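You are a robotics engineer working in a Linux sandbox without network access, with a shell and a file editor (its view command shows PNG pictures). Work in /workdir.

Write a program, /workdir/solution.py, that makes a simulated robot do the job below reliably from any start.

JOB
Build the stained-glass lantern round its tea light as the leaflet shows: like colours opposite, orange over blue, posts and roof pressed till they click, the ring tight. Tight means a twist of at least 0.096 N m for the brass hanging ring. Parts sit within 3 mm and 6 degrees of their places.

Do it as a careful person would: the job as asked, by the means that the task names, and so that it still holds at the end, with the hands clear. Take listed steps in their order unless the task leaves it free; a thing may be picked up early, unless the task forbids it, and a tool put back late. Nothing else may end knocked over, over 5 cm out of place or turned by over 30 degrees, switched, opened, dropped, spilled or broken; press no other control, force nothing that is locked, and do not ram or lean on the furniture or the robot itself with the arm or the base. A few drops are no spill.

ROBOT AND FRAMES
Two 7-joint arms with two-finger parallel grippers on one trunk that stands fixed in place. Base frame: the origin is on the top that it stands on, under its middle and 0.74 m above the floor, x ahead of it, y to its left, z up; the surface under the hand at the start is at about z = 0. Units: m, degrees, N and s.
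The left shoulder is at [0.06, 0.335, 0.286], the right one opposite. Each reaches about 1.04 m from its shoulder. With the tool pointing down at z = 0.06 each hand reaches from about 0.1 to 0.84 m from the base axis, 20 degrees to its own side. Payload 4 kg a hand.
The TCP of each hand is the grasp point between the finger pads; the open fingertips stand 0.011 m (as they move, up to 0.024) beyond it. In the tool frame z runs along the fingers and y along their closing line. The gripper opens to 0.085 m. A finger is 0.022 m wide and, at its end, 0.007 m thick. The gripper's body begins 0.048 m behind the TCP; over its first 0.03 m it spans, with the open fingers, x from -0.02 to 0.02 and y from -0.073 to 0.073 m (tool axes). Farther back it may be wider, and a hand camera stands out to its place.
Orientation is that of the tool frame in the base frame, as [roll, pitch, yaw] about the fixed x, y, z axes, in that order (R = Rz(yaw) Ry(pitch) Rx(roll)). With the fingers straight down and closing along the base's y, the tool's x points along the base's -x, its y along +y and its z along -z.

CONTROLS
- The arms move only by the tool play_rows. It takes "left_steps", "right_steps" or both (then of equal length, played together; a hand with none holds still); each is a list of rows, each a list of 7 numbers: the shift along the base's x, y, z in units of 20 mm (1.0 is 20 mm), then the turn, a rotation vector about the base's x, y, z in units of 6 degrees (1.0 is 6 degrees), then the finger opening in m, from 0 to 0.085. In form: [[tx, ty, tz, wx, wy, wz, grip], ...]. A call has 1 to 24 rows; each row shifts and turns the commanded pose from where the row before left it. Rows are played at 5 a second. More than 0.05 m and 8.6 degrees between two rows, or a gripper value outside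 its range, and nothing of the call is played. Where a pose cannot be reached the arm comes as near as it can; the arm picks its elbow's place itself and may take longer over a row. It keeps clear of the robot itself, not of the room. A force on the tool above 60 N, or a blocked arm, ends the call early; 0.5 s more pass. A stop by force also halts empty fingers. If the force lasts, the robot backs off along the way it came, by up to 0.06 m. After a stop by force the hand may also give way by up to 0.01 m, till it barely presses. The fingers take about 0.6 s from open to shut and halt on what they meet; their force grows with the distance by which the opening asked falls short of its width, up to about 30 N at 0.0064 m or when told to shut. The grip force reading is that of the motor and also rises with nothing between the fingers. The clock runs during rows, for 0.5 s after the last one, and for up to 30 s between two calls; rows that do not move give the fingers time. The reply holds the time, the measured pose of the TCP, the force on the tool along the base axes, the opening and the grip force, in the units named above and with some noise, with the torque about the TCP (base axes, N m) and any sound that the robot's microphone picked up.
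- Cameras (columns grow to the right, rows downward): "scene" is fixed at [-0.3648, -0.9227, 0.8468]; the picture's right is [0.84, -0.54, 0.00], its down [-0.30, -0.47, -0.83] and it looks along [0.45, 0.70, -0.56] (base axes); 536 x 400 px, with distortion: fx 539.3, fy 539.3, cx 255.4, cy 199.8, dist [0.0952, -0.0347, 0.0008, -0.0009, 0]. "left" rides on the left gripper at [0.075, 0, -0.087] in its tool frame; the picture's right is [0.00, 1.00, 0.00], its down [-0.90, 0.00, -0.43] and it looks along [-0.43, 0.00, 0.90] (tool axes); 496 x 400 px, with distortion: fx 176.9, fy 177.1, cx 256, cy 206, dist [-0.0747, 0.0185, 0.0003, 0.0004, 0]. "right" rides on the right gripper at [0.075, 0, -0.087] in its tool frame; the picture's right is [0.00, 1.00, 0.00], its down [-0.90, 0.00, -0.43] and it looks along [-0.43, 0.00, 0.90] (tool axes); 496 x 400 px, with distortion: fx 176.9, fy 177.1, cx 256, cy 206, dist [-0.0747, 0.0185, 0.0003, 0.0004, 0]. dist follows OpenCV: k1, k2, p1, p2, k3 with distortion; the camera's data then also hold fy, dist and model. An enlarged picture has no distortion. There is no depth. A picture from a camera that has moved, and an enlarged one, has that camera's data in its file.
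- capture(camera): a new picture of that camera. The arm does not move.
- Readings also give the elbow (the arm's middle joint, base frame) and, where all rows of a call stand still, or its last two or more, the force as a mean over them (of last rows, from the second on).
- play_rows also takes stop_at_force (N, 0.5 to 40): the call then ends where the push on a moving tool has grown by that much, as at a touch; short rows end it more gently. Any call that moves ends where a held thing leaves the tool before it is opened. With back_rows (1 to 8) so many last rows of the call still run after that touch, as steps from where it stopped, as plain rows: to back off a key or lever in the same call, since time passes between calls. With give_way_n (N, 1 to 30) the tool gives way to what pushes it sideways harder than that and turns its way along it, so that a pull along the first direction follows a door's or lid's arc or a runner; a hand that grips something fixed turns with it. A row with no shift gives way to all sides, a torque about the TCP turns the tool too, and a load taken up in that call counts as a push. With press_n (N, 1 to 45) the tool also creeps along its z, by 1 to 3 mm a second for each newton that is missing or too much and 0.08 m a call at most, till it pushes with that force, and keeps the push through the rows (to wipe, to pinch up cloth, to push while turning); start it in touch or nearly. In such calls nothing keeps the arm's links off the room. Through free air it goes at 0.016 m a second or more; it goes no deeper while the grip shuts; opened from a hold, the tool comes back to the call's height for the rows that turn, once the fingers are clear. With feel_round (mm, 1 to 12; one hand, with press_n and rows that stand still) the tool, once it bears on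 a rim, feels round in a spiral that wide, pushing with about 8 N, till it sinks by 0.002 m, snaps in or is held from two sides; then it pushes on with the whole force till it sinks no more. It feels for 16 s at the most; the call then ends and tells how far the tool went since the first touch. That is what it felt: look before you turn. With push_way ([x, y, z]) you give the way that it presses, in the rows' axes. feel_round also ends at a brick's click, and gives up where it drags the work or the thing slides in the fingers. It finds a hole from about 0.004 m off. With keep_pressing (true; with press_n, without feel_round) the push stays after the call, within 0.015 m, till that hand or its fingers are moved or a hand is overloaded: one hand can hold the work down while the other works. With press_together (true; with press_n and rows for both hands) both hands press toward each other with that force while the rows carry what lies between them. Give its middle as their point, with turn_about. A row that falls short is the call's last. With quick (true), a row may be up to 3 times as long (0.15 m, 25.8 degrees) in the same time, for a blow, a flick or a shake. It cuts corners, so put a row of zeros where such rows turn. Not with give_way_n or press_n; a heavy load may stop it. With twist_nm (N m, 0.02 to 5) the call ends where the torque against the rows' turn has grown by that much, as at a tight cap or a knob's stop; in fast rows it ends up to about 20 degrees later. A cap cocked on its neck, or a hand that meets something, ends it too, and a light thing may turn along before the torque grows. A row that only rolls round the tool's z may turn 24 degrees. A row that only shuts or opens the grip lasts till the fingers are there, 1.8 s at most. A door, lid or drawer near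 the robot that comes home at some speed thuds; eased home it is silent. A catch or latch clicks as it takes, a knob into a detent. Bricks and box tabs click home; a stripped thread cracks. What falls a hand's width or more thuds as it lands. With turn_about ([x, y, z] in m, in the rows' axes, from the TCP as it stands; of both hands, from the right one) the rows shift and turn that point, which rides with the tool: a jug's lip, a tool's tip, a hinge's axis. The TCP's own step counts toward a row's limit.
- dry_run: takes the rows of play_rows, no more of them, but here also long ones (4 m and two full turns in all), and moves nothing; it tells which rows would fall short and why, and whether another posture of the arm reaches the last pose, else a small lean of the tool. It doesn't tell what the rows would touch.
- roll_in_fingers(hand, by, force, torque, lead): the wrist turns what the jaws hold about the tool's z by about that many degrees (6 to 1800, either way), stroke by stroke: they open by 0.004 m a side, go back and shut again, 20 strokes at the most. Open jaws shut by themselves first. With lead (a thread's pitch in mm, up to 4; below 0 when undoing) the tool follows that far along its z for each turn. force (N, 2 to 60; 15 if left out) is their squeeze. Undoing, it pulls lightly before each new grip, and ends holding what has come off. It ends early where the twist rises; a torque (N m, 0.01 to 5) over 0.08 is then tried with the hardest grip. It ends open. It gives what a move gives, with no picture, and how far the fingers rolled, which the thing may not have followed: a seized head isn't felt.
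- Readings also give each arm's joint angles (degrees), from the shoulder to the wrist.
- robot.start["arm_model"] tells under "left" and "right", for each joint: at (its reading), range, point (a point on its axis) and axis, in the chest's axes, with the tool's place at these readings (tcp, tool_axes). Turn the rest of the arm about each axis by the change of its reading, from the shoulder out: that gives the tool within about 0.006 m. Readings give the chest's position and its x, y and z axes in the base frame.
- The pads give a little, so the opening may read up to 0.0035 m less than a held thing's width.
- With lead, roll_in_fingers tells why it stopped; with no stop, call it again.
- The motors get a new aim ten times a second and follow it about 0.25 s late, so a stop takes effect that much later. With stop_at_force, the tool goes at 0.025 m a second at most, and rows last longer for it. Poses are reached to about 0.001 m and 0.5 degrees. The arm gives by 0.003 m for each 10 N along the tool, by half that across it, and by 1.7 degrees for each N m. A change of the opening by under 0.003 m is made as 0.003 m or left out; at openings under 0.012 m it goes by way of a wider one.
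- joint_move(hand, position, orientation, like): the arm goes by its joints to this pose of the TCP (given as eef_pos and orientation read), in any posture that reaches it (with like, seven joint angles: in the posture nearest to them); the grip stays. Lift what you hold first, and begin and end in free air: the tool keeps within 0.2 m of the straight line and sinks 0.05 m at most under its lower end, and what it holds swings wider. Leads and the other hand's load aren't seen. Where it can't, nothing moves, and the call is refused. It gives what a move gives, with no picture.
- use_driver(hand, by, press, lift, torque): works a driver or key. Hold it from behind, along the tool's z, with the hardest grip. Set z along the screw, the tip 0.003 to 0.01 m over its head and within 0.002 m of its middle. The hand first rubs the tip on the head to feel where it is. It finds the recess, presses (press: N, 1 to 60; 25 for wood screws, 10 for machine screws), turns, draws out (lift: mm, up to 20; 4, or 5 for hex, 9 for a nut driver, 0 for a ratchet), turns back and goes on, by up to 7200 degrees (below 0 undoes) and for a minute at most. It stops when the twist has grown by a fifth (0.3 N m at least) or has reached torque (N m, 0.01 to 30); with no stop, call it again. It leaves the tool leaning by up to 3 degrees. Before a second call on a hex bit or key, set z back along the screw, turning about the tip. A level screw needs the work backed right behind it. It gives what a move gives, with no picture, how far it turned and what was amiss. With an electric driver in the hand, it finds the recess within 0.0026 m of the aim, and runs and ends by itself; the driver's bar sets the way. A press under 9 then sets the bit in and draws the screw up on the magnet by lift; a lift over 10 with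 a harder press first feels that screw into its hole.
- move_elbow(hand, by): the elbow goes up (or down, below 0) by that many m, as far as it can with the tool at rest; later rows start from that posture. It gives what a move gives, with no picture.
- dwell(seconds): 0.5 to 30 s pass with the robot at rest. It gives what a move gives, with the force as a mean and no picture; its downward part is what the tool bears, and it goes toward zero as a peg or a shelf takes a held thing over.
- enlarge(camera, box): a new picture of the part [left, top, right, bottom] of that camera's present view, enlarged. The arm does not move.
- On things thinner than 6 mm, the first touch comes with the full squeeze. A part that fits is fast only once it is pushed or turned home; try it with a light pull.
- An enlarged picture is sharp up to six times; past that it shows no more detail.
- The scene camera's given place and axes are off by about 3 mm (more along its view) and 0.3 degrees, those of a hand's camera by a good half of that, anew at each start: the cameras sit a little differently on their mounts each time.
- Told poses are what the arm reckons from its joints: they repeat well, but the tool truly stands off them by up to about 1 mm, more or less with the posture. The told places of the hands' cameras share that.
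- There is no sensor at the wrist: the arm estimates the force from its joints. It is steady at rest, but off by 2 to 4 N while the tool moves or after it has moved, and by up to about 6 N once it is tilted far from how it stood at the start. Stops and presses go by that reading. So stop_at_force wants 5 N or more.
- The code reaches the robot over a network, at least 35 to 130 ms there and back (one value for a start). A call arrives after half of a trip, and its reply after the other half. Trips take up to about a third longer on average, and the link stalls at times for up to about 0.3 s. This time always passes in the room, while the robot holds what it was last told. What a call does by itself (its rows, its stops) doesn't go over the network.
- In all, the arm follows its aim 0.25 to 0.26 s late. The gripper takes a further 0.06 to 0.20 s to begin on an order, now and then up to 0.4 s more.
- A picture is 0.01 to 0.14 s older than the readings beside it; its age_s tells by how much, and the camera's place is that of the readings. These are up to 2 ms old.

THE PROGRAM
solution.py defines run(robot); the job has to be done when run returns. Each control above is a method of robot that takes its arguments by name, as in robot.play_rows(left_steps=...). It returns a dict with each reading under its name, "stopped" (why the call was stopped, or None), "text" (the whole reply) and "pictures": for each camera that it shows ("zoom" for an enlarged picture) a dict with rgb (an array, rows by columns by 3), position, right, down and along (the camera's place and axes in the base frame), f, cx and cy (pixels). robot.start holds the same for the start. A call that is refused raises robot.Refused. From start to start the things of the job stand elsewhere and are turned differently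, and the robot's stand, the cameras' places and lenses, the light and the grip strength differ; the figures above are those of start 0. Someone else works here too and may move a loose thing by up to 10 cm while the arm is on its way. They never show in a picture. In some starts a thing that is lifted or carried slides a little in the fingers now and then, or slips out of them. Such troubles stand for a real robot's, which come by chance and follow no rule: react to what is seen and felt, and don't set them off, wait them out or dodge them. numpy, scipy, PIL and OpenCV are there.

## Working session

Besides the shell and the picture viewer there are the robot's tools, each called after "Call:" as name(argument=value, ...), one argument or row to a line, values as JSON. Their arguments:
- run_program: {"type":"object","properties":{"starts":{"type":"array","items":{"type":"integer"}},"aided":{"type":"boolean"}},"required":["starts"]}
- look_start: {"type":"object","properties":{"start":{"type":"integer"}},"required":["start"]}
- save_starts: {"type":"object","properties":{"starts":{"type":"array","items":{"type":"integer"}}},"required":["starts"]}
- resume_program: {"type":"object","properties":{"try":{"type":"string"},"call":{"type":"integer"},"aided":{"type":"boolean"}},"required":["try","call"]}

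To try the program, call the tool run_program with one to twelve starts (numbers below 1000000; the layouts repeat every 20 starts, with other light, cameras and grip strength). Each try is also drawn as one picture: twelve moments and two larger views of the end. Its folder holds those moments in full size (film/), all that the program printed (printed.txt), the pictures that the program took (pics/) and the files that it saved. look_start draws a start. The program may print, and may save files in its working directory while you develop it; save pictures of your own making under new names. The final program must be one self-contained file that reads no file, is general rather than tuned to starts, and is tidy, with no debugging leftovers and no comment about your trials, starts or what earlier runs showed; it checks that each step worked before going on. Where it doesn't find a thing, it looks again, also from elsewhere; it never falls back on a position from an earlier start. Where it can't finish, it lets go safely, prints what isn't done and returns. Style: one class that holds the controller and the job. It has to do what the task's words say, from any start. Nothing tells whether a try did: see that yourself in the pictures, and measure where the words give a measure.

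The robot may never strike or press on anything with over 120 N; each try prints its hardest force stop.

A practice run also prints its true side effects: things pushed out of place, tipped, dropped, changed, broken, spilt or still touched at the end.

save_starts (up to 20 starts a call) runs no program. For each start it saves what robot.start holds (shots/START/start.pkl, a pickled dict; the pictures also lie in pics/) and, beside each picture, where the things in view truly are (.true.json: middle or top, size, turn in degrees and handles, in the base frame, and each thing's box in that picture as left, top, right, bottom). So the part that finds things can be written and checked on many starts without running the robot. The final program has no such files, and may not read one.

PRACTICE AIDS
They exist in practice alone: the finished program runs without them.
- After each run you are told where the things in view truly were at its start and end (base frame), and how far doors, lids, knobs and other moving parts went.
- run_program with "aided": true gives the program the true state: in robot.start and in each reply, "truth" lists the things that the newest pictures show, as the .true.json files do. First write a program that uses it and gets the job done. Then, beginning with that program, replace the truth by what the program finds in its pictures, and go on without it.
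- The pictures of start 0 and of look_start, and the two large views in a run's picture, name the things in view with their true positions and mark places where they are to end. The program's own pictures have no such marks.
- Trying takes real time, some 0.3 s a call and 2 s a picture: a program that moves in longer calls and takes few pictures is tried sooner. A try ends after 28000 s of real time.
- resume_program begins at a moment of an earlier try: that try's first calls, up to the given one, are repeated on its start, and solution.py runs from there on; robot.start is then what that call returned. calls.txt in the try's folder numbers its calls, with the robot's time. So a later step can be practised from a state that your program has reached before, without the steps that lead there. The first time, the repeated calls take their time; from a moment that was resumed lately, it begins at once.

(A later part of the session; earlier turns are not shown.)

View /workdir/runs/002_start1/pics/000_scene.png

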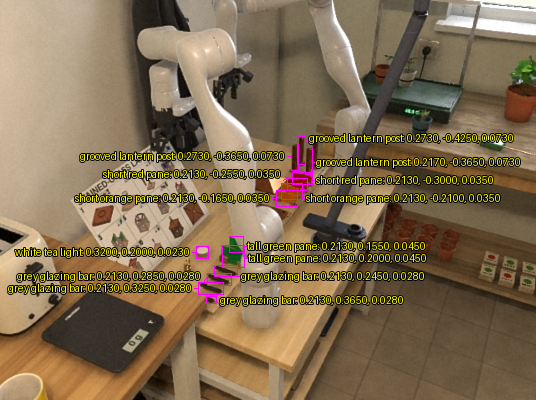

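```bash
cd /workdir; python3 -c "
import json,pickle
import numpy as np
for s in range(20):
    d=json.load(open(f'shots/{s}/pics/000_scene.true.json'))
    st=pickle.load(open(f'shots/{s}/start.pkl','rb'))
    print(s, [ (t['name'].split()[1][:3],t['centre'][:2],t['yaw']) for t in d['things']][::3], len(d['things']), set(d.keys()))
    print('    ', st['left_eef_pos'], st['right_eef_pos'], st['pictures']['scene']['position'], st['pictures']['left']['f'], st['pictures']['left']['rgb'].shape, st['chest position'], st['pictures']['left']['dist'], st['pictures']['right']['f'])
"
python3 -c "
import pickle, numpy as np
from PIL import Image
for cam in ['scene','left','right']:
    ims=[pickle.load(open(f'shots/{s}/start.pkl','rb'))['pictures'][cam]['rgb'] for s in range(20)]
    W=max(i.shape[1] for i in ims);H=max(i.shape[0] for i in ims)
    sheet=np.zeros((H*5,W*4,3),np.uint8)
    for k,i in enumerate(ims):
        sheet[(k//4)*H:(k//4)*H+i.shape[0],(k%4)*W:(k%4)*W+i.shape[1]]=i
    Image.fromarray(sheet).save(f'pics/sheet_{cam}.png')
"
```

```text
0 [('tea', [0.32, 0.2], -90.0), ('ora', [0.213, -0.165], 0.0), ('ora', [0.213, -0.21], 0.0), ('red', [0.213, -0.255], 0.0), ('red', [0.213, -0.3], 0.0), ('lan', [0.217, -0.365], -90.0)] 16 {'time_s', 'things'}
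     [0.4383, 0.1389, 0.2651] [0.4904, -0.235, 0.2803] [-0.3648 -0.9227  0.8468] 176.9 (400, 496, 3) [-0.0001, 0.0, 0.286] [-0.0747  0.0185  0.0003  0.0004  0.    ] 176.9
1 [('tea', [0.32, 0.2], -90.0), ('ora', [0.213, -0.165], 0.0), ('ora', [0.213, -0.21], 0.0), ('red', [0.213, -0.255], 0.0), ('red', [0.213, -0.3], 0.0), ('lan', [0.217, -0.365], -90.0)] 16 {'time_s', 'things'}
     [0.4331, 0.1527, 0.3161] [0.4831, -0.2495, 0.3026] [-0.4068  1.2381  1.0646] 176.9 (400, 496, 3) [-0.0001, -0.0001, 0.286] [-0.0747  0.0185  0.0003  0.0004  0.    ] 176.9
2 [('tea', [0.32, 0.2], -90.0), ('ora', [0.213, -0.165], 0.0), ('ora', [0.213, -0.21], 0.0), ('red', [0.213, -0.255], 0.0), ('red', [0.213, -0.3], 0.0), ('lan', [0.217, -0.365], -90.0)] 16 {'time_s', 'things'}
     [0.4336, 0.1534, 0.3084] [0.4517, -0.3022, 0.3138] [-0.5094 -1.0694  1.2845] 176.9 (400, 496, 3) [-0.0001, -0.0002, 0.2856] [-0.0747  0.0185  0.0003  0.0004  0.    ] 176.9
3 [('tea', [0.32, 0.2], -90.0), ('ora', [0.213, -0.165], 0.0), ('ora', [0.213, -0.21], 0.0), ('red', [0.213, -0.255], 0.0), ('red', [0.213, -0.3], 0.0), ('lan', [0.217, -0.365], -90.0)] 16 {'time_s', 'things'}
     [0.4445, 0.117, 0.3039] [0.4636, -0.2822, 0.3579] [-0.4711 -0.843   0.8546] 176.9 (400, 496, 3) [-0.0001, 0.0001, 0.2859] [-0.0747  0.0185  0.0003  0.0004  0.    ] 176.9
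4 [('tea', [0.32, 0.2], -90.0), ('ora', [0.213, -0.165], 0.0), ('ora', [0.213, -0.21], 0.0), ('red', [0.213, -0.255], 0.0), ('red', [0.213, -0.3], 0.0), ('lan', [0.217, -0.365], -90.0)] 16 {'time_s', 'things'}
     [0.4329, 0.1546, 0.3104] [0.462, -0.2864, 0.331] [-0.4269 -0.9986  1.4012] 176.9 (400, 496, 3) [0.0001, -0.0001, 0.2858] [-0.0747  0.0185  0.0003  0.0004  0.    ] 176.9
5 [('tea', [0.32, 0.2], -90.0), ('ora', [0.213, -0.165], 0.0), ('ora', [0.213, -0.21], 0.0), ('red', [0.213, -0.255], 0.0), ('red', [0.213, -0.3], 0.0), ('lan', [0.217, -0.365], -90.0)] 16 {'time_s', 'things'}
     [0.4495, 0.096, 0.302] [0.4641, -0.2824, 0.303] [-0.5449 -1.1267  1.2016] 176.9 (400, 496, 3) [-0.0001, -0.0001, 0.2859] [-0.0747  0.0185  0.0003  0.0004  0.    ] 176.9
6 [('tea', [0.32, 0.2], -90.0), ('ora', [0.213, -0.165], 0.0), ('ora', [0.213, -0.21], 0.0), ('red', [0.213, -0.255], 0.0), ('red', [0.213, -0.3], 0.0), ('lan', [0.217, -0.365], -90.0)] 16 {'time_s', 'things'}
     [0.4484, 0.1021, 0.2594] [0.4731, -0.2689, 0.3149] [-0.3582 -0.9547  0.8009] 176.9 (400, 496, 3) [0.0, -0.0001, 0.2859] [-0.0747  0.0185  0.0003  0.0004  0.    ] 176.9
7 [('tea', [0.32, 0.2], -90.0), ('ora', [0.213, -0.165], 0.0), ('ora', [0.213, -0.21], 0.0), ('red', [0.213, -0.255], 0.0), ('red', [0.213, -0.3], 0.0), ('lan', [0.217, -0.365], -90.0)] 16 {'time_s', 'things'}
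     [0.4479, 0.103, 0.279] [0.5265, -0.2528, 0.2673] [-0.7208 -1.0673  1.0655] 176.9 (400, 496, 3) [0.0001, 0.0001, 0.2858] [-0.0747  0.0185  0.0003  0.0004  0.    ] 176.9
8 [('tea', [0.32, 0.2], -90.0), ('ora', [0.213, -0.165], 0.0), ('ora', [0.213, -0.21], 0.0), ('red', [0.213, -0.255], 0.0), ('red', [0.213, -0.3], 0.0), ('lan', [0.217, -0.365], -90.0)] 16 {'time_s', 'things'}
     [0.4457, 0.1119, 0.3236] [0.4766, -0.2615, 0.3422] [-0.2094  0.9663  0.8007] 176.9 (400, 496, 3) [0.0001, -0.0001, 0.2859] [-0.0747  0.0185  0.0003  0.0004  0.    ] 176.9
9 [('tea', [0.32, 0.2], -90.0), ('ora', [0.213, -0.165], 0.0), ('ora', [0.213, -0.21], 0.0), ('red', [0.213, -0.255], 0.0), ('red', [0.213, -0.3], 0.0), ('lan', [0.217, -0.365], -90.0)] 16 {'time_s', 'things'}
     [0.3613, 0.1053, 0.356] [0.4894, -0.2365, 0.2986] [-0.2868  1.0433  1.3463] 176.9 (400, 496, 3) [0.0001, 0.0, 0.2858] [-0.0747  0.0185  0.0003  0.0004  0.    ] 176.9
10 [('tea', [0.32, 0.2], -90.0), ('ora', [0.213, -0.165], 0.0), ('ora', [0.213, -0.21], 0.0), ('red', [0.213, -0.255], 0.0), ('red', [0.213, -0.3], 0.0), ('lan', [0.217, -0.365], -90.0)] 16 {'time_s', 'things'}
     [0.3662, 0.0859, 0.343] [0.4662, -0.2793, 0.2778] [-0.4405 -0.9326  0.8215] 176.9 (400, 496, 3) [-0.0, 0.0, 0.2858] [-0.0747  0.0185  0.0003  0.0004  0.    ] 176.9
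11 [('tea', [0.32, 0.2], -90.0), ('ora', [0.213, -0.165], 0.0), ('ora', [0.213, -0.21], 0.0), ('red', [0.213, -0.255], 0.0), ('red', [0.213, -0.3], 0.0), ('lan', [0.217, -0.365], -90.0)] 16 {'time_s', 'things'}
     [0.4307, 0.1609, 0.2561] [0.4734, -0.267, 0.2981] [-0.0133  0.1047  1.0711] 176.9 (400, 496, 3) [0.0001, 0.0001, 0.2857] [-0.0747  0.0185  0.0003  0.0004  0.    ] 176.9
12 [('tea', [0.32, 0.2], -90.0), ('ora', [0.213, -0.165], 0.0), ('ora', [0.213, -0.21], 0.0), ('red', [0.213, -0.255], 0.0), ('red', [0.213, -0.3], 0.0), ('lan', [0.217, -0.365], -90.0)] 16 {'time_s', 'things'}
     [0.3653, 0.089, 0.3577] [0.4597, -0.2895, 0.3525] [-0.2721 -0.9192  0.9619] 176.9 (400, 496, 3) [0.0001, 0.0002, 0.2857] [-0.0747  0.0185  0.0003  0.0004  0.    ] 176.9
13 [('tea', [0.32, 0.2], -90.0), ('ora', [0.213, -0.165], 0.0), ('ora', [0.213, -0.21], 0.0), ('red', [0.213, -0.255], 0.0), ('red', [0.213, -0.3], 0.0), ('lan', [0.217, -0.365], -90.0)] 16 {'time_s', 'things'}
     [0.4416, 0.1296, 0.2881] [0.4758, -0.2626, 0.2759] [-0.4666 -0.8971  0.7942] 176.9 (400, 496, 3) [-0.0002, 0.0, 0.2857] [-0.0747  0.0185  0.0003  0.0004  0.    ] 176.9
14 [('tea', [0.32, 0.2], -90.0), ('ora', [0.213, -0.165], 0.0), ('ora', [0.213, -0.21], 0.0), ('red', [0.213, -0.255], 0.0), ('red', [0.213, -0.3], 0.0), ('lan', [0.217, -0.365], -90.0)] 16 {'time_s', 'things'}
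     [0.3641, 0.0938, 0.3558] [0.4187, -0.189, 0.3593] [-0.0564 -0.0986  1.0857] 176.9 (400, 496, 3) [-0.0, -0.0, 0.2859] [-0.0747  0.0185  0.0003  0.0004  0.    ] 176.9
15 [('tea', [0.32, 0.2], -90.0), ('ora', [0.213, -0.165], 0.0), ('ora', [0.213, -0.21], 0.0), ('red', [0.213, -0.255], 0.0), ('red', [0.213, -0.3], 0.0), ('lan', [0.217, -0.365], -90.0)] 16 {'time_s', 'things'}
     [0.4433, 0.1208, 0.3277] [0.4765, -0.2612, 0.3096] [-0.0694 -0.6595  0.7695] 176.9 (400, 496, 3) [-0.0002, -0.0001, 0.2858] [-0.0747  0.0185  0.0003  0.0004  0.    ] 176.9
16 [('tea', [0.32, 0.2], -90.0), ('ora', [0.213, -0.165], 0.0), ('ora', [0.213, -0.21], 0.0), ('red', [0.213, -0.255], 0.0), ('red', [0.213, -0.3], 0.0), ('lan', [0.217, -0.365], -90.0)] 16 {'time_s', 'things'}
     [0.4363, 0.1438, 0.2561] [0.4505, -0.3037, 0.3327] [-0.2873 -0.8428  1.0132] 176.9 (400, 496, 3) [0.0, -0.0001, 0.2858] [-0.0747  0.0185  0.0003  0.0004  0.    ] 176.9
17 [('tea', [0.32, 0.2], -90.0), ('ora', [0.213, -0.165], 0.0), ('ora', [0.213, -0.21], 0.0), ('red', [0.213, -0.255], 0.0), ('red', [0.213, -0.3], 0.0), ('lan', [0.217, -0.365], -90.0)] 16 {'time_s', 'things'}
     [0.4283, 0.1655, 0.2772] [0.4557, -0.2962, 0.2726] [-0.5336 -1.1277  1.2216] 176.9 (400, 496, 3) [-0.0001, -0.0001, 0.2858] [-0.0747  0.0185  0.0003  0.0004  0.    ] 176.9
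18 [('tea', [0.32, 0.2], -90.0), ('ora', [0.213, -0.165], 0.0), ('ora', [0.213, -0.21], 0.0), ('red', [0.213, -0.255], 0.0), ('red', [0.213, -0.3], 0.0), ('lan', [0.217, -0.365], -90.0)] 16 {'time_s', 'things'}
     [0.3606, 0.1073, 0.3581] [0.4494, -0.3057, 0.3064] [-0.3703 -0.917   0.9187] 176.9 (400, 496, 3) [-0.0, -0.0, 0.2857] [-0.0747  0.0185  0.0003  0.0004  0.    ] 176.9
19 [('tea', [0.32, 0.2], -90.0), ('ora', [0.213, -0.165], 0.0), ('ora', [0.213, -0.21], 0.0), ('red', [0.213, -0.255], 0.0), ('red', [0.213, -0.3], 0.0), ('lan', [0.217, -0.365], -90.0)] 16 {'time_s', 'things'}
     [0.4371, 0.1427, 0.3476] [0.4855, -0.2457, 0.3129] [-0.1619  0.1129  1.3851] 176.9 (400, 496, 3) [-0.0001, -0.0, 0.2858] [-0.0747  0.0185  0.0003  0.0004  0.    ] 176.9
```

View /workdir/pics/sheet_left.png

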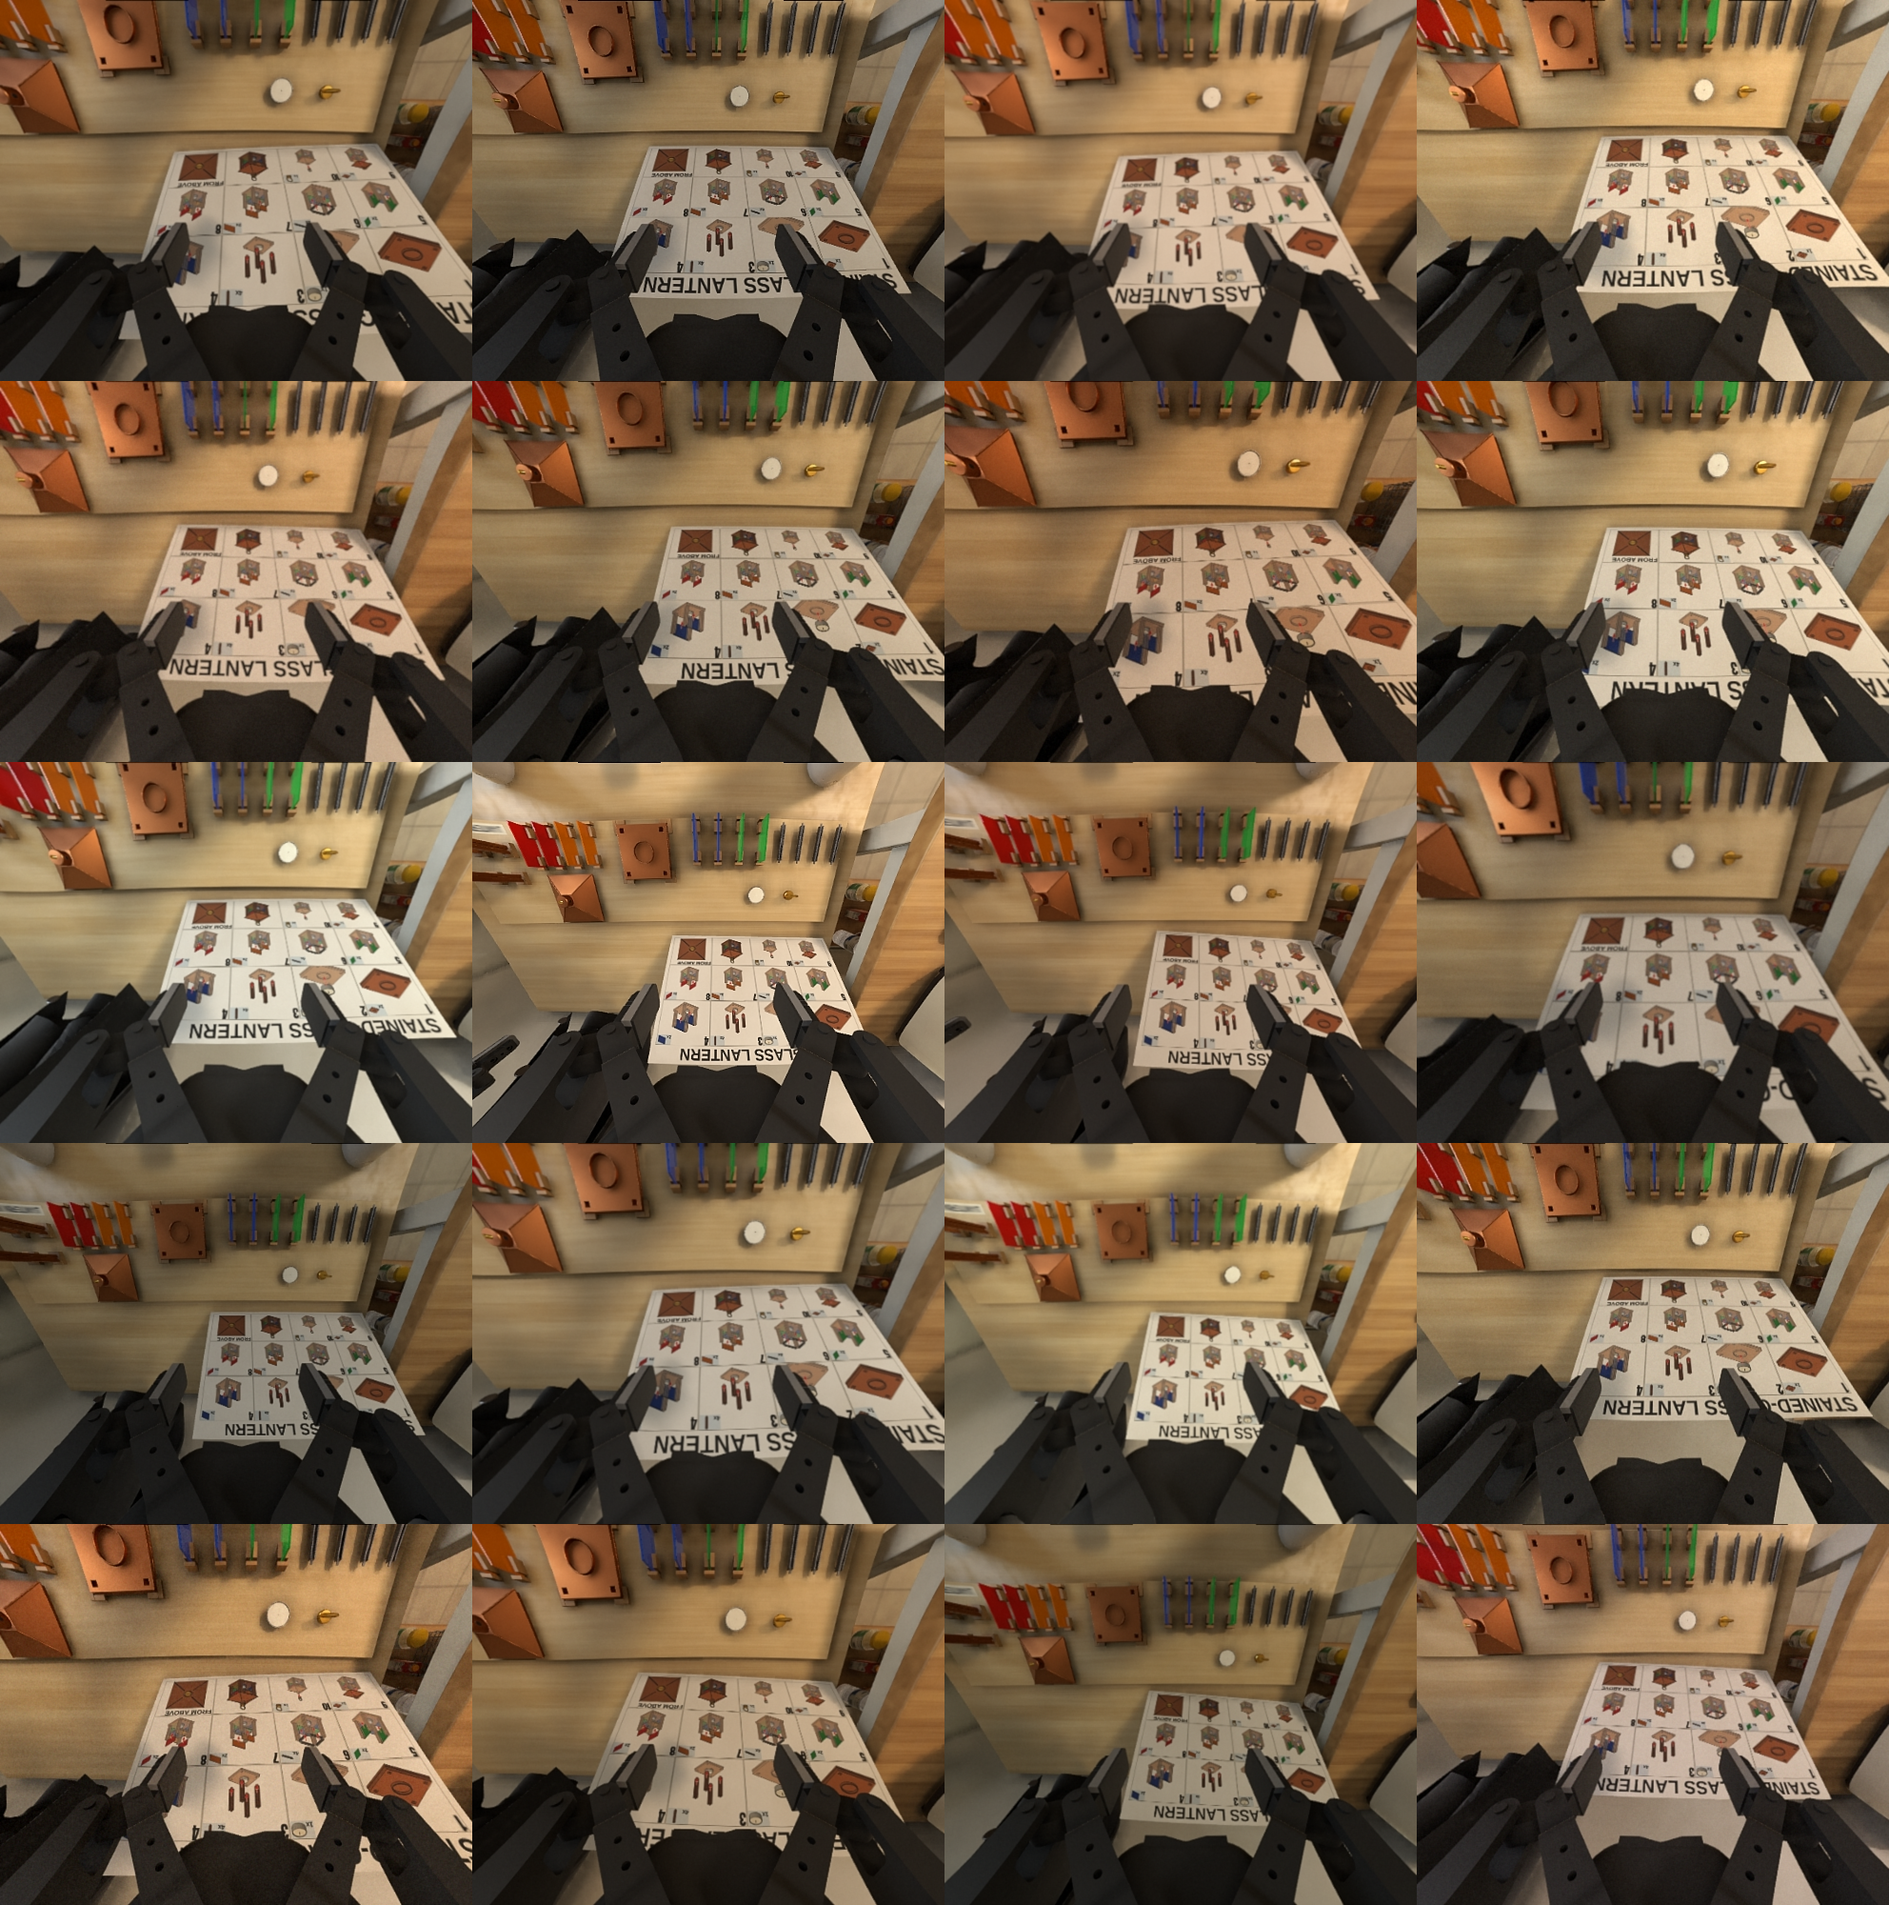

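View /workdir/pics/sheet_scene.png

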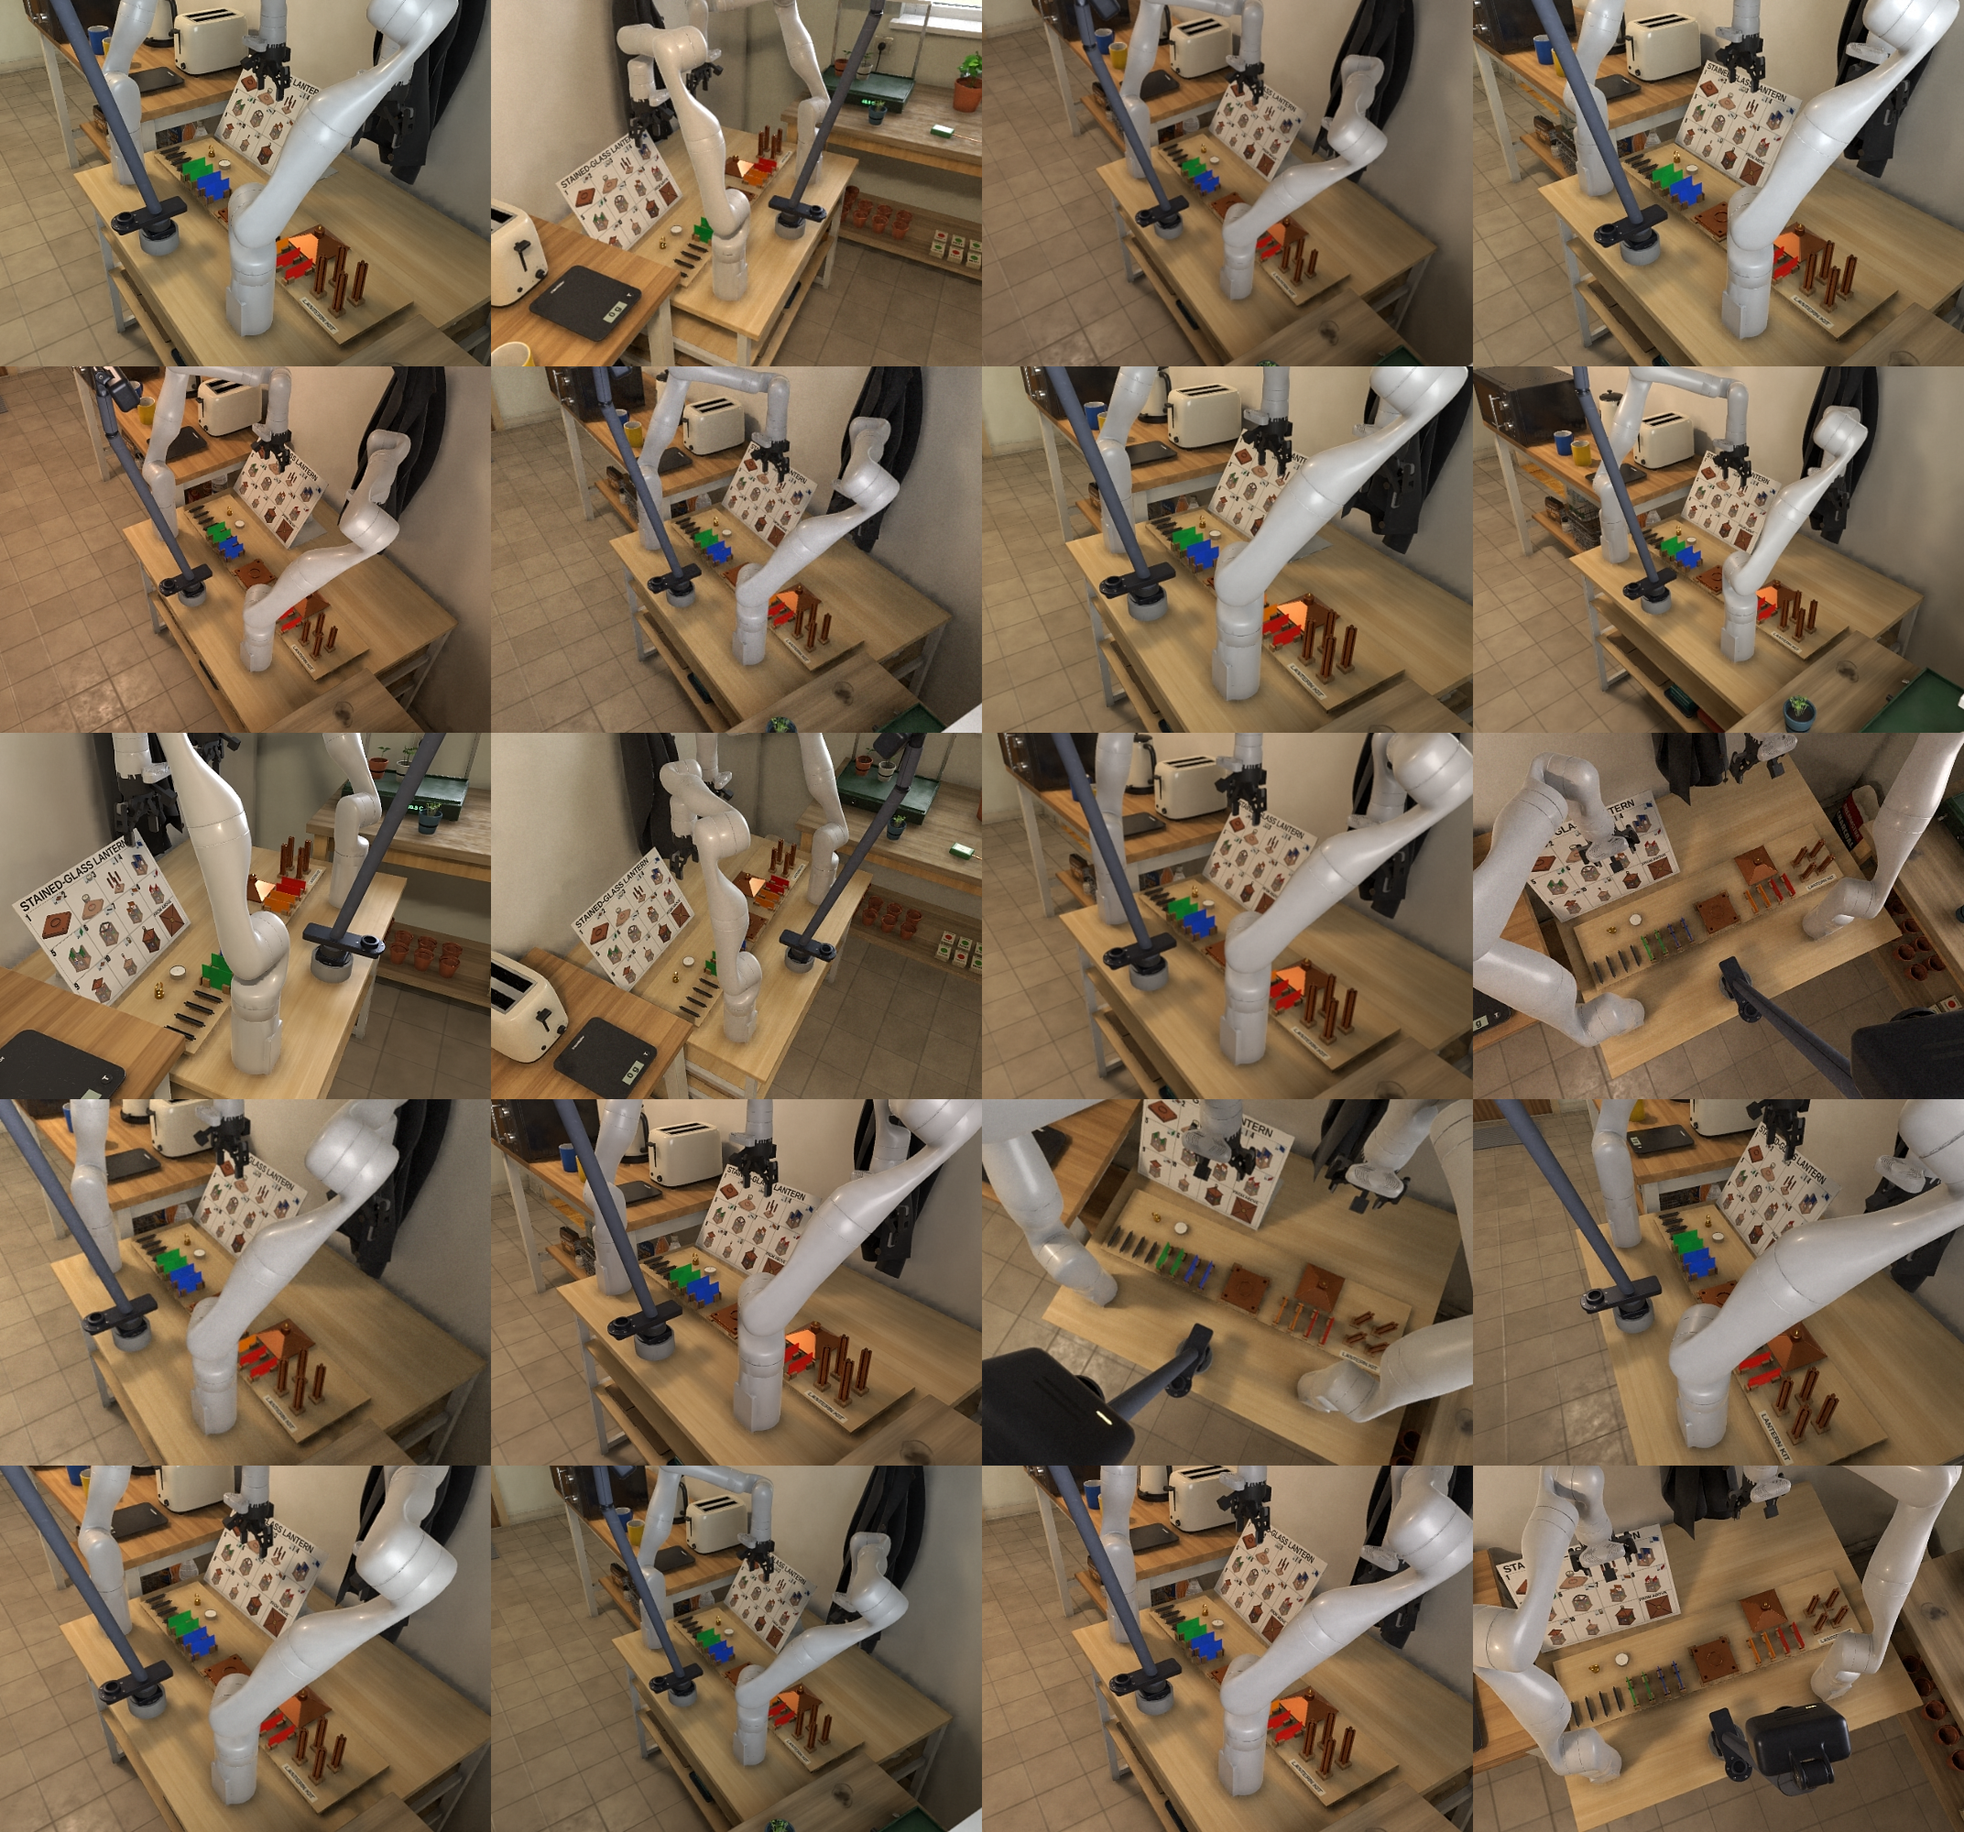

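```bash
mkdir -p /workdir/dev && cd /workdir && cat > dev/base.py <<'EOF'
import pickle, time
import numpy as np, cv2
from scipy.spatial.transform import Rotation as Rot

def down(yaw=0.0, pitch=0.0):
    """tool pointing down; yaw 0 = camera on the robot's side; pitch tilts about tool y"""
    R0 = np.diag([-1.0, 1.0, -1.0])
    return Rot.from_euler('z', yaw, degrees=True).as_matrix() @ R0 @ Rot.from_euler('y', pitch, degrees=True).as_matrix()

class Dev:
    def __init__(s, robot):
        s.r = robot
        s.last = robot.start
        s.grip = {h: float(np.clip(robot.start[h + '_opening'], 0, 0.085)) for h in ('left', 'right')}
        s.n = 0
    def pose(s, h):
        return np.array(s.last[h + '_eef_pos']), Rot.from_euler('xyz', s.last[h + '_orientation'], degrees=True).as_matrix()
    def show(s, h, tag=''):
        L = s.last
        print(tag, 't', L['t'], h, L[h + '_eef_pos'], L[h + '_orientation'], 'F', L[h + '_wrist_force'], 'T', L[h + '_torque'], 'op', L[h + '_opening'], L[h + '_finger_force'], 'q', L[h + '_joint angles'], 'stop', L['stopped'])
    def rows(s, h, rows, **kw):
        s.last = s.r.play_rows(**{h + '_steps': [[float(v) for v in r] for r in rows]}, **kw)
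        return s.last
    def move(s, h, p=None, R=None, grip=None, step=0.03, turn=8.0, **kw):
        p0, R0 = s.pose(h)
        p = p0 if p is None else np.array(p, float)
        R = R0 if R is None else R
        if grip is not None: s.grip[h] = grip
        d = p - p0
        w = np.degrees(Rot.from_matrix(R @ R0.T).as_rotvec())
        n = int(max(1, np.ceil(np.linalg.norm(d) / step), np.ceil(np.linalg.norm(w) / turn)))
        row = list(d / n / 0.02) + list(w / n / 6) + [s.grip[h]]
        while n > 0:
            k = min(n, 24)
            s.rows(h, [row] * k, **kw)
            n -= k
            if s.last['stopped']: break
        return s.last
    def save(s, name, pic, h=None):
        cv2.imwrite(name + '.png', pic['rgb'][:, :, ::-1])
        pickle.dump({'pic': pic, 'read': {k: v for k, v in s.last.items() if k != 'pictures'}}, open(name + '.pkl', 'wb'))
    def cap(s, cam, name):
        r = s.r.capture(camera=cam)
        s.save(name, r['pictures'][cam])
        return r['pictures'][cam]
    def zoom(s, cam, box, name):
        r = s.r.enlarge(camera=cam, box=[int(b) for b in box])
        s.save(name, r['pictures']['zoom'])
        return r['pictures']['zoom']
    def px(s, pic, P):
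        d = np.array(P) - pic['position']
        x, y, z = d @ pic['right'], d @ pic['down'], d @ pic['along']
        x, y = x / z, y / z
        if 'dist' in pic:
            k = pic['dist']; r2 = x * x + y * y
            f = 1 + k[0] * r2 + k[1] * r2 * r2
            x, y = x * f, y * f
        return np.array([pic['cx'] + pic['f'] * x, pic['cy'] + pic['f'] * y])
    def zoom_at(s, cam, pic, P, half, name):
        u, v = s.px(pic, P)
        return s.zoom(cam, [max(0, u - half * 1.24), max(0, v - half), min(495, u + half * 1.24), min(399, v + half)], name)
EOF
cat > dev/e1.py <<'EOF'
def run(robot):
    t0 = time.time()
    d = Dev(robot)
    print([k for k in dir(robot) if not k.startswith('_')])
    print(robot.start.get('truth'))
    d.move('left', [0.36, 0.15, 0.30], down(0, -15)); d.show('left')
    print(d.last['text']); print(list(d.last['pictures']))
    pic = d.cap('left', 'leaf')
    print(time.time() - t0)
    z = d.zoom('left', [120, 60, 400, 290], 'leaf_all')
    print({k: (v if k != 'rgb' else v.shape) for k, v in z.items()})
    d.move('left', [0.28, 0.15, 0.22], down(0, -25)); d.show('left')
    pic = d.cap('left', 'leaf2')
    for i, x in enumerate([90, 190, 290]):
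        for j, y in enumerate([60, 140, 220]):
            d.zoom('left', [x, y, x + 124, y + 100], f'leaf2_{i}{j}')
    d.move('left', [0.22, 0.2, 0.2], down(0, 15)); d.show('left')
    pic = d.cap('left', 'kitL')
    print(d.last.get('truth'))
    d.move('right', [0.3, -0.28, 0.25], down(0, 15)); d.show('right')
    pic = d.cap('right', 'kitR')
    print(d.last.get('truth'))
    print(time.time() - t0)
EOF
cat dev/base.py dev/e1.py > solution.py
```

```text
(no output)
```

Call:
run_program(
  starts=[0],
  aided=true,
)

```text
start 0: the program ran to its end; ended at 8 s after 18 calls; force stops 0; side effects: none; picture: runs/003_start0/film.png
truly, at the start (base frame, m): white tea light middle [0.32, 0.2, 0.023], turned -90.0 degrees; tall blue pane middle [0.213, 0.065, 0.045], turned 0.0 degrees; grey glazing bar middle [0.213, 0.245, 0.028], turned 0.0 degrees; short orange pane middle [0.213, -0.165, 0.035], turned 0.0 degrees; tall blue pane middle [0.213, 0.11, 0.045], turned 0.0 degrees; grey glazing bar middle [0.213, 0.285, 0.028], turned 0.0 degrees; short orange pane middle [0.213, -0.21, 0.035], turned 0.0 degrees; tall green pane middle [0.213, 0.155, 0.045], turned 0.0 degrees; grey glazing bar middle [0.213, 0.325, 0.028], turned 0.0 degrees; short red pane middle [0.213, -0.255, 0.035], turned 0.0 degrees; tall green pane middle [0.213, 0.2, 0.045], turned 0.0 degrees; grey glazing bar middle [0.213, 0.365, 0.028], turned 0.0 degrees; short red pane middle [0.213, -0.3, 0.035], turned 0.0 degrees; grooved lantern post middle [0.273, -0.365, 0.073], turned -90.0 degrees; grooved lantern post middle [0.273, -0.425, 0.073], turned -90.0 degrees; grooved lantern post middle [0.217, -0.365, 0.073], turned -90.0 degrees
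truly, at the end (base frame, m): white tea light middle [0.32, 0.2, 0.023], turned -90.0 degrees; tall blue pane middle [0.213, 0.065, 0.045], turned 0.0 degrees; grey glazing bar middle [0.213, 0.245, 0.028], turned 0.0 degrees; short orange pane middle [0.213, -0.165, 0.035], turned 0.0 degrees; tall blue pane middle [0.213, 0.11, 0.045], turned 0.0 degrees; grey glazing bar middle [0.213, 0.285, 0.028], turned 0.0 degrees; short orange pane middle [0.213, -0.21, 0.035], turned 0.0 degrees; tall green pane middle [0.213, 0.155, 0.045], turned 0.0 degrees; grey glazing bar middle [0.213, 0.325, 0.028], turned 0.0 degrees; short red pane middle [0.213, -0.255, 0.035], turned 0.0 degrees; tall green pane middle [0.213, 0.2, 0.045], turned 0.0 degrees; grey glazing bar middle [0.213, 0.365, 0.028], turned 0.0 degrees; short red pane middle [0.213, -0.3, 0.035], turned 0.0 degrees; grooved lantern post middle [0.273, -0.365, 0.073], turned -90.0 degrees; grooved lantern post middle [0.273, -0.425, 0.073], turned -90.0 degrees; grooved lantern post middle [0.217, -0.365, 0.073], turned -90.0 degrees
9, -14.8, -180.0] F [2.4, -1.0, -0.7] T [0.3, 0.41, -0.06] op 0.0851 0.0 q [-48.7, 20.2, -73.5, 111.2, 13.4, 77.1, 149.3] stop None
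[{'name': 'white tea light', 'centre': [0.32, 0.2, 0.023], 'size': [0.038, 0.038, 0.016], 'yaw': -90.0, 'tilt': 0, 'foot_top_z': [0.015, 0.031]}, {'name': 'tall blue pane', 'centre': [0.213, 0.065, 0.045], 'size': [0.076, 0.003, 0.06], 'yaw': 0.0, 'tilt': 0, 'foot_top_z': [0.015, 0.075]}, {'name': 'grey glazing bar', 'centre': [0.213, 0.245, 0.028], 'size': [0.076, 0.007, 0.01], 'yaw': 0.0, 'tilt': 0, 'foot_top_z': [0.023, 0.033]}, {'name': 'short orange pane', 'centre': [0.213, -0.165, 0.035], 'size': [0.076, 0.003, 0.04], 'yaw': 0.0, 'tilt': 0, 'foot_top_z': [0.015, 0.055]}, {'name': 'tall blue pane', 'centre': [0.213, 0.11, 0.045], 'size': [0.076, 0.003, 0.06], 'yaw': 0.0, 'tilt': 0, 'foot_top_z': [0.015, 0.075]}, {'name': 'grey glazing bar', 'centre': [0.213, 0.285, 0.028], 'size': [0.076, 0.007, 0.01], 'yaw': 0.0, 'tilt': 0, 'foot_top_z': [0.023, 0.033]}, {'name': 'short orange pane', 'centre': [0.213, -0.21, 0.035], 'size': [0.076, 0.003, 0.04], 'yaw': 0.0, 'tilt': 0, 'foot_top_z': [0.015, 0.055]}, {'name': 'tall green pane', 'centre': [0.213, 0.155, 0.045], 'size': [0.076, 0.003, 0.06], 'yaw': 0.0, 'tilt': 0, 'foot_top_z': [0.015, 0.075]}, {'name': 'grey glazing bar', 'centre': [0.213, 0.325, 0.028], 'size': [0.076, 0.007, 0.01], 'yaw': 0.0, 'tilt': 0, 'foot_top_z': [0.023, 0.033]}, {'name': 'short red pane', 'centre': [0.213, -0.255, 0.035], 'size': [0.076, 0.003, 0.04], 'yaw': 0.0, 'tilt': 0, 'foot_top_z': [0.015, 0.055]}, {'name': 'tall green pane', 'centre': [0.213, 0.2, 0.045], 'size': [0.076, 0.003, 0.06], 'yaw': 0.0, 'tilt': 0, 'foot_top_z': [0.015, 0.075]}, {'name': 'grey glazing bar', 'centre': [0.213, 0.365, 0.028], 'size': [0.076, 0.007, 0.01], 'yaw': 0.0, 'tilt': 0, 'foot_top_z': [0.023, 0.033]}, {'name': 'short red pane', 'centre': [0.213, -0.3, 0.035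], 'size': [0.076, 0.003, 0.04], 'yaw': 0.0, 'tilt': 0, 'foot_top_z': [0.015, 0.055]}, {'name': 'grooved lantern post', 'centre': [0.273, -0.365, 0.073], 'size': [0.016, 0.016, 0.112], 'yaw': -90.0, 'tilt': 0, 'foot_top_z': [0.017, 0.129]}, {'name': 'grooved lantern post', 'centre': [0.273, -0.425, 0.073], 'size': [0.016, 0.016, 0.112], 'yaw': -90.0, 'tilt': 0, 'foot_top_z': [0.017, 0.129]}, {'name': 'grooved lantern post', 'centre': [0.217, -0.365, 0.073], 'size': [0.016, 0.016, 0.112], 'yaw': -90.0, 'tilt': 0, 'foot_top_z': [0.017, 0.129]}]
35.61534285545349
```

```bash
cd /workdir/runs/003_start0; ls . pics film; cut -c1-400 printed.txt; cat calls.txt
```

```text
.:
calls.txt
film
film.png
kitL.pkl
kitL.png
kitR.pkl
kitR.png
leaf.pkl
leaf.png
leaf2.pkl
leaf2.png
leaf2_00.pkl
leaf2_00.png
leaf2_01.pkl
leaf2_01.png
leaf2_02.pkl
leaf2_02.png
leaf2_10.pkl
leaf2_10.png
leaf2_11.pkl
leaf2_11.png
leaf2_12.pkl
leaf2_12.png
leaf2_20.pkl
leaf2_20.png
leaf2_21.pkl
leaf2_21.png
leaf2_22.pkl
leaf2_22.png
leaf_all.pkl
leaf_all.png
pics
printed.txt
solution.py

film:
00_0s.png
01_0s.png
02_0s.png
03_6s.png
04_6s.png
05_6s.png
06_6s.png
07_6s.png
08_6s.png
09_8s.png
10_8s.png
11_8s.png

pics:
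000_left.json
000_left.png
000_right.json
000_right.png
000_scene.json
000_scene.png
002_left.json
002_left.png
003_zoom.json
003_zoom.png
005_left.json
005_left.png
006_zoom.json
006_zoom.png
007_zoom.json
007_zoom.png
008_zoom.json
008_zoom.png
009_zoom.json
009_zoom.png
010_zoom.json
010_zoom.png
011_zoom.json
011_zoom.png
012_zoom.json
012_zoom.png
013_zoom.json
013_zoom.png
014_zoom.json
014_zoom.png
017_left.json
017_left.png
019_right.json
019_right.png
['Refused', 'start']
[{'name': 'white tea light', 'centre': [0.32, 0.2, 0.023], 'size': [0.038, 0.038, 0.016], 'yaw': -90.0, 'tilt': 0, 'foot_top_z': [0.015, 0.031]}, {'name': 'tall blue pane', 'centre': [0.213, 0.065, 0.045], 'size': [0.076, 0.003, 0.06], 'yaw': 0.0, 'tilt': 0, 'foot_top_z': [0.015, 0.075]}, {'name': 'grey glazing bar', 'centre': [0.213, 0.245, 0.028], 'size': [0.076, 0.007, 0.01], 'yaw': 0.0, 'tilt'
 t 1.2 left [0.3592, 0.1507, 0.2997] [179.8, 15.3, -180.0] F [-0.1, 0.5, 0.8] T [0.25, 0.07, -0.06] op 0.0851 0.0 q [-11.6, -0.7, -49.6, 110.6, 10.6, 58.3, 137.3] stop None
t: 1.2
left_eef_pos: [0.3592, 0.1507, 0.2997]
left_orientation: [179.8, 15.3, -180.0]
left_wrist_force: [-0.1, 0.5, 0.8]
left_torque: [0.25, 0.07, -0.06]
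left_opening: 0.0851
left_finger_force: 0.0
left_joint angles: [-11.6, -0.7, -49.6, 110.6, 10.6, 58.3, 137.3]
left_elbow: [0.0479, 0.335, 0.706]
right_eef_pos: [0.4904, -0.2351, 0.2803]
right_orientation: [-180.0, 0.1, 179.9]
right_wrist_force: [-0.5, 0.2, 0.2]
right_torque: [-0.04, -0.07, 0.03]
right_opening: 0.0851
right_finger_force: 0.1
right_joint angles: [-25.8, 31.8, -62.4, 86.4, 28.4, 79.0, 141.5]
right_elbow: [0.251, -0.4321, 0.6458]
left joints allow a turn about the tool's z of: [30.0, -310.0]
chest position: [-0.0001, 0.0, 0.286]
chest axes: [[1.0, 0.0, 0.0], [0.0, 1.0, 0.0], [0.0, 0.0, 1.0]]
[]
4.140804290771484
{'position': array([0.2645, 0.1499, 0.3642]), 'right': array([5.0e-04, 1.0e+00, 3.1e-03]), 'down': array([ 0.7579, -0.0024,  0.6524]), 'along': array([ 0.6524,  0.0021, -0.7579]), 'f': 283.7, 'cx': 241.1, 'cy': 251.9, 'age_s': 0.033, 'rgb': (394, 496, 3)}
 t 3.0 left [0.2803, 0.1502, 0.2198] [-179.7, 25.1, -179.9] F [0.2, 1.6, 1.9] T [-0.01, 0.16, -0.07] op 0.0851 0.2 q [-11.0, -11.0, -62.1, 134.5, 16.6, 35.8, 115.8] stop None
 t 5.6 left [0.2205, 0.199, 0.2005] [-179.9, -15.2, -179.9] F [0.1, 0.2, 0.2] T [0.26, -0.06, 0.1] op 0.0851 0.0 q [-7.8, 7.7, -39.3, 124.9, -3.7, 62.1, 150.2] stop None
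[{'name': 'white tea light', 'centre': [0.32, 0.2, 0.023], 'size': [0.038, 0.038, 0.016], 'yaw': -90.0, 'tilt': 0, 'foot_top_z': [0.015, 0.031]}, {'name': 'tall blue pane', 'centre': [0.213, 0.065, 0.045], 'size': [0.076, 0.003, 0.06], 'yaw': 0.0, 'tilt': 0, 'foot_top_z': [0.015, 0.075]}, {'name': 'grey glazing bar', 'centre': [0.213, 0.245, 0.028], 'size': [0.076, 0.007, 0.01], 'yaw': 0.0, 'tilt'
 t 7.7 right [0.3, -0.28, 0.2501] [-179.9, -14.8, -180.0] F [2.4, -1.0, -0.7] T [0.3, 0.41, -0.06] op 0.0851 0.0 q [-48.7, 20.2, -73.5, 111.2, 13.4, 77.1, 149.3] stop None
[{'name': 'white tea light', 'centre': [0.32, 0.2, 0.023], 'size': [0.038, 0.038, 0.016], 'yaw': -90.0, 'tilt': 0, 'foot_top_z': [0.015, 0.031]}, {'name': 'tall blue pane', 'centre': [0.213, 0.065, 0.045], 'size': [0.076, 0.003, 0.06], 'yaw': 0.0, 'tilt': 0, 'foot_top_z': [0.015, 0.075]}, {'name': 'grey glazing bar', 'centre': [0.213, 0.245, 0.028], 'size': [0.076, 0.007, 0.01], 'yaw': 0.0, 'tilt'
35.61534285545349
1 1.2 s play_rows
2 1.2 s capture
3 1.3 s enlarge
4 3.0 s play_rows
5 3.0 s capture
6 3.1 s enlarge
7 3.2 s enlarge
8 3.3 s enlarge
9 3.3 s enlarge
10 3.4 s enlarge
11 3.5 s enlarge
12 3.6 s enlarge
13 3.7 s enlarge
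14 3.8 s enlarge
15 5.6 s play_rows
16 5.7 s capture
17 7.7 s play_rows
18 7.7 s capture
```

```bash
cd /workdir/runs/003_start0; python3 -c "
import cv2, numpy as np
rows=[np.hstack([cv2.imread(f'leaf2_{i}{j}.png') for i in range(3)]) for j in range(3)]
cv2.imwrite('/workdir/pics/a.png', np.vstack(rows)[::-1,::-1])
cv2.imwrite('/workdir/pics/b.png', np.hstack([cv2.resize(cv2.imread(n+'.png'),None,fx=2,fy=2,interpolation=cv2.INTER_CUBIC) for n in ['kitR','kitL']]))
"
```

```text
(no output)
```

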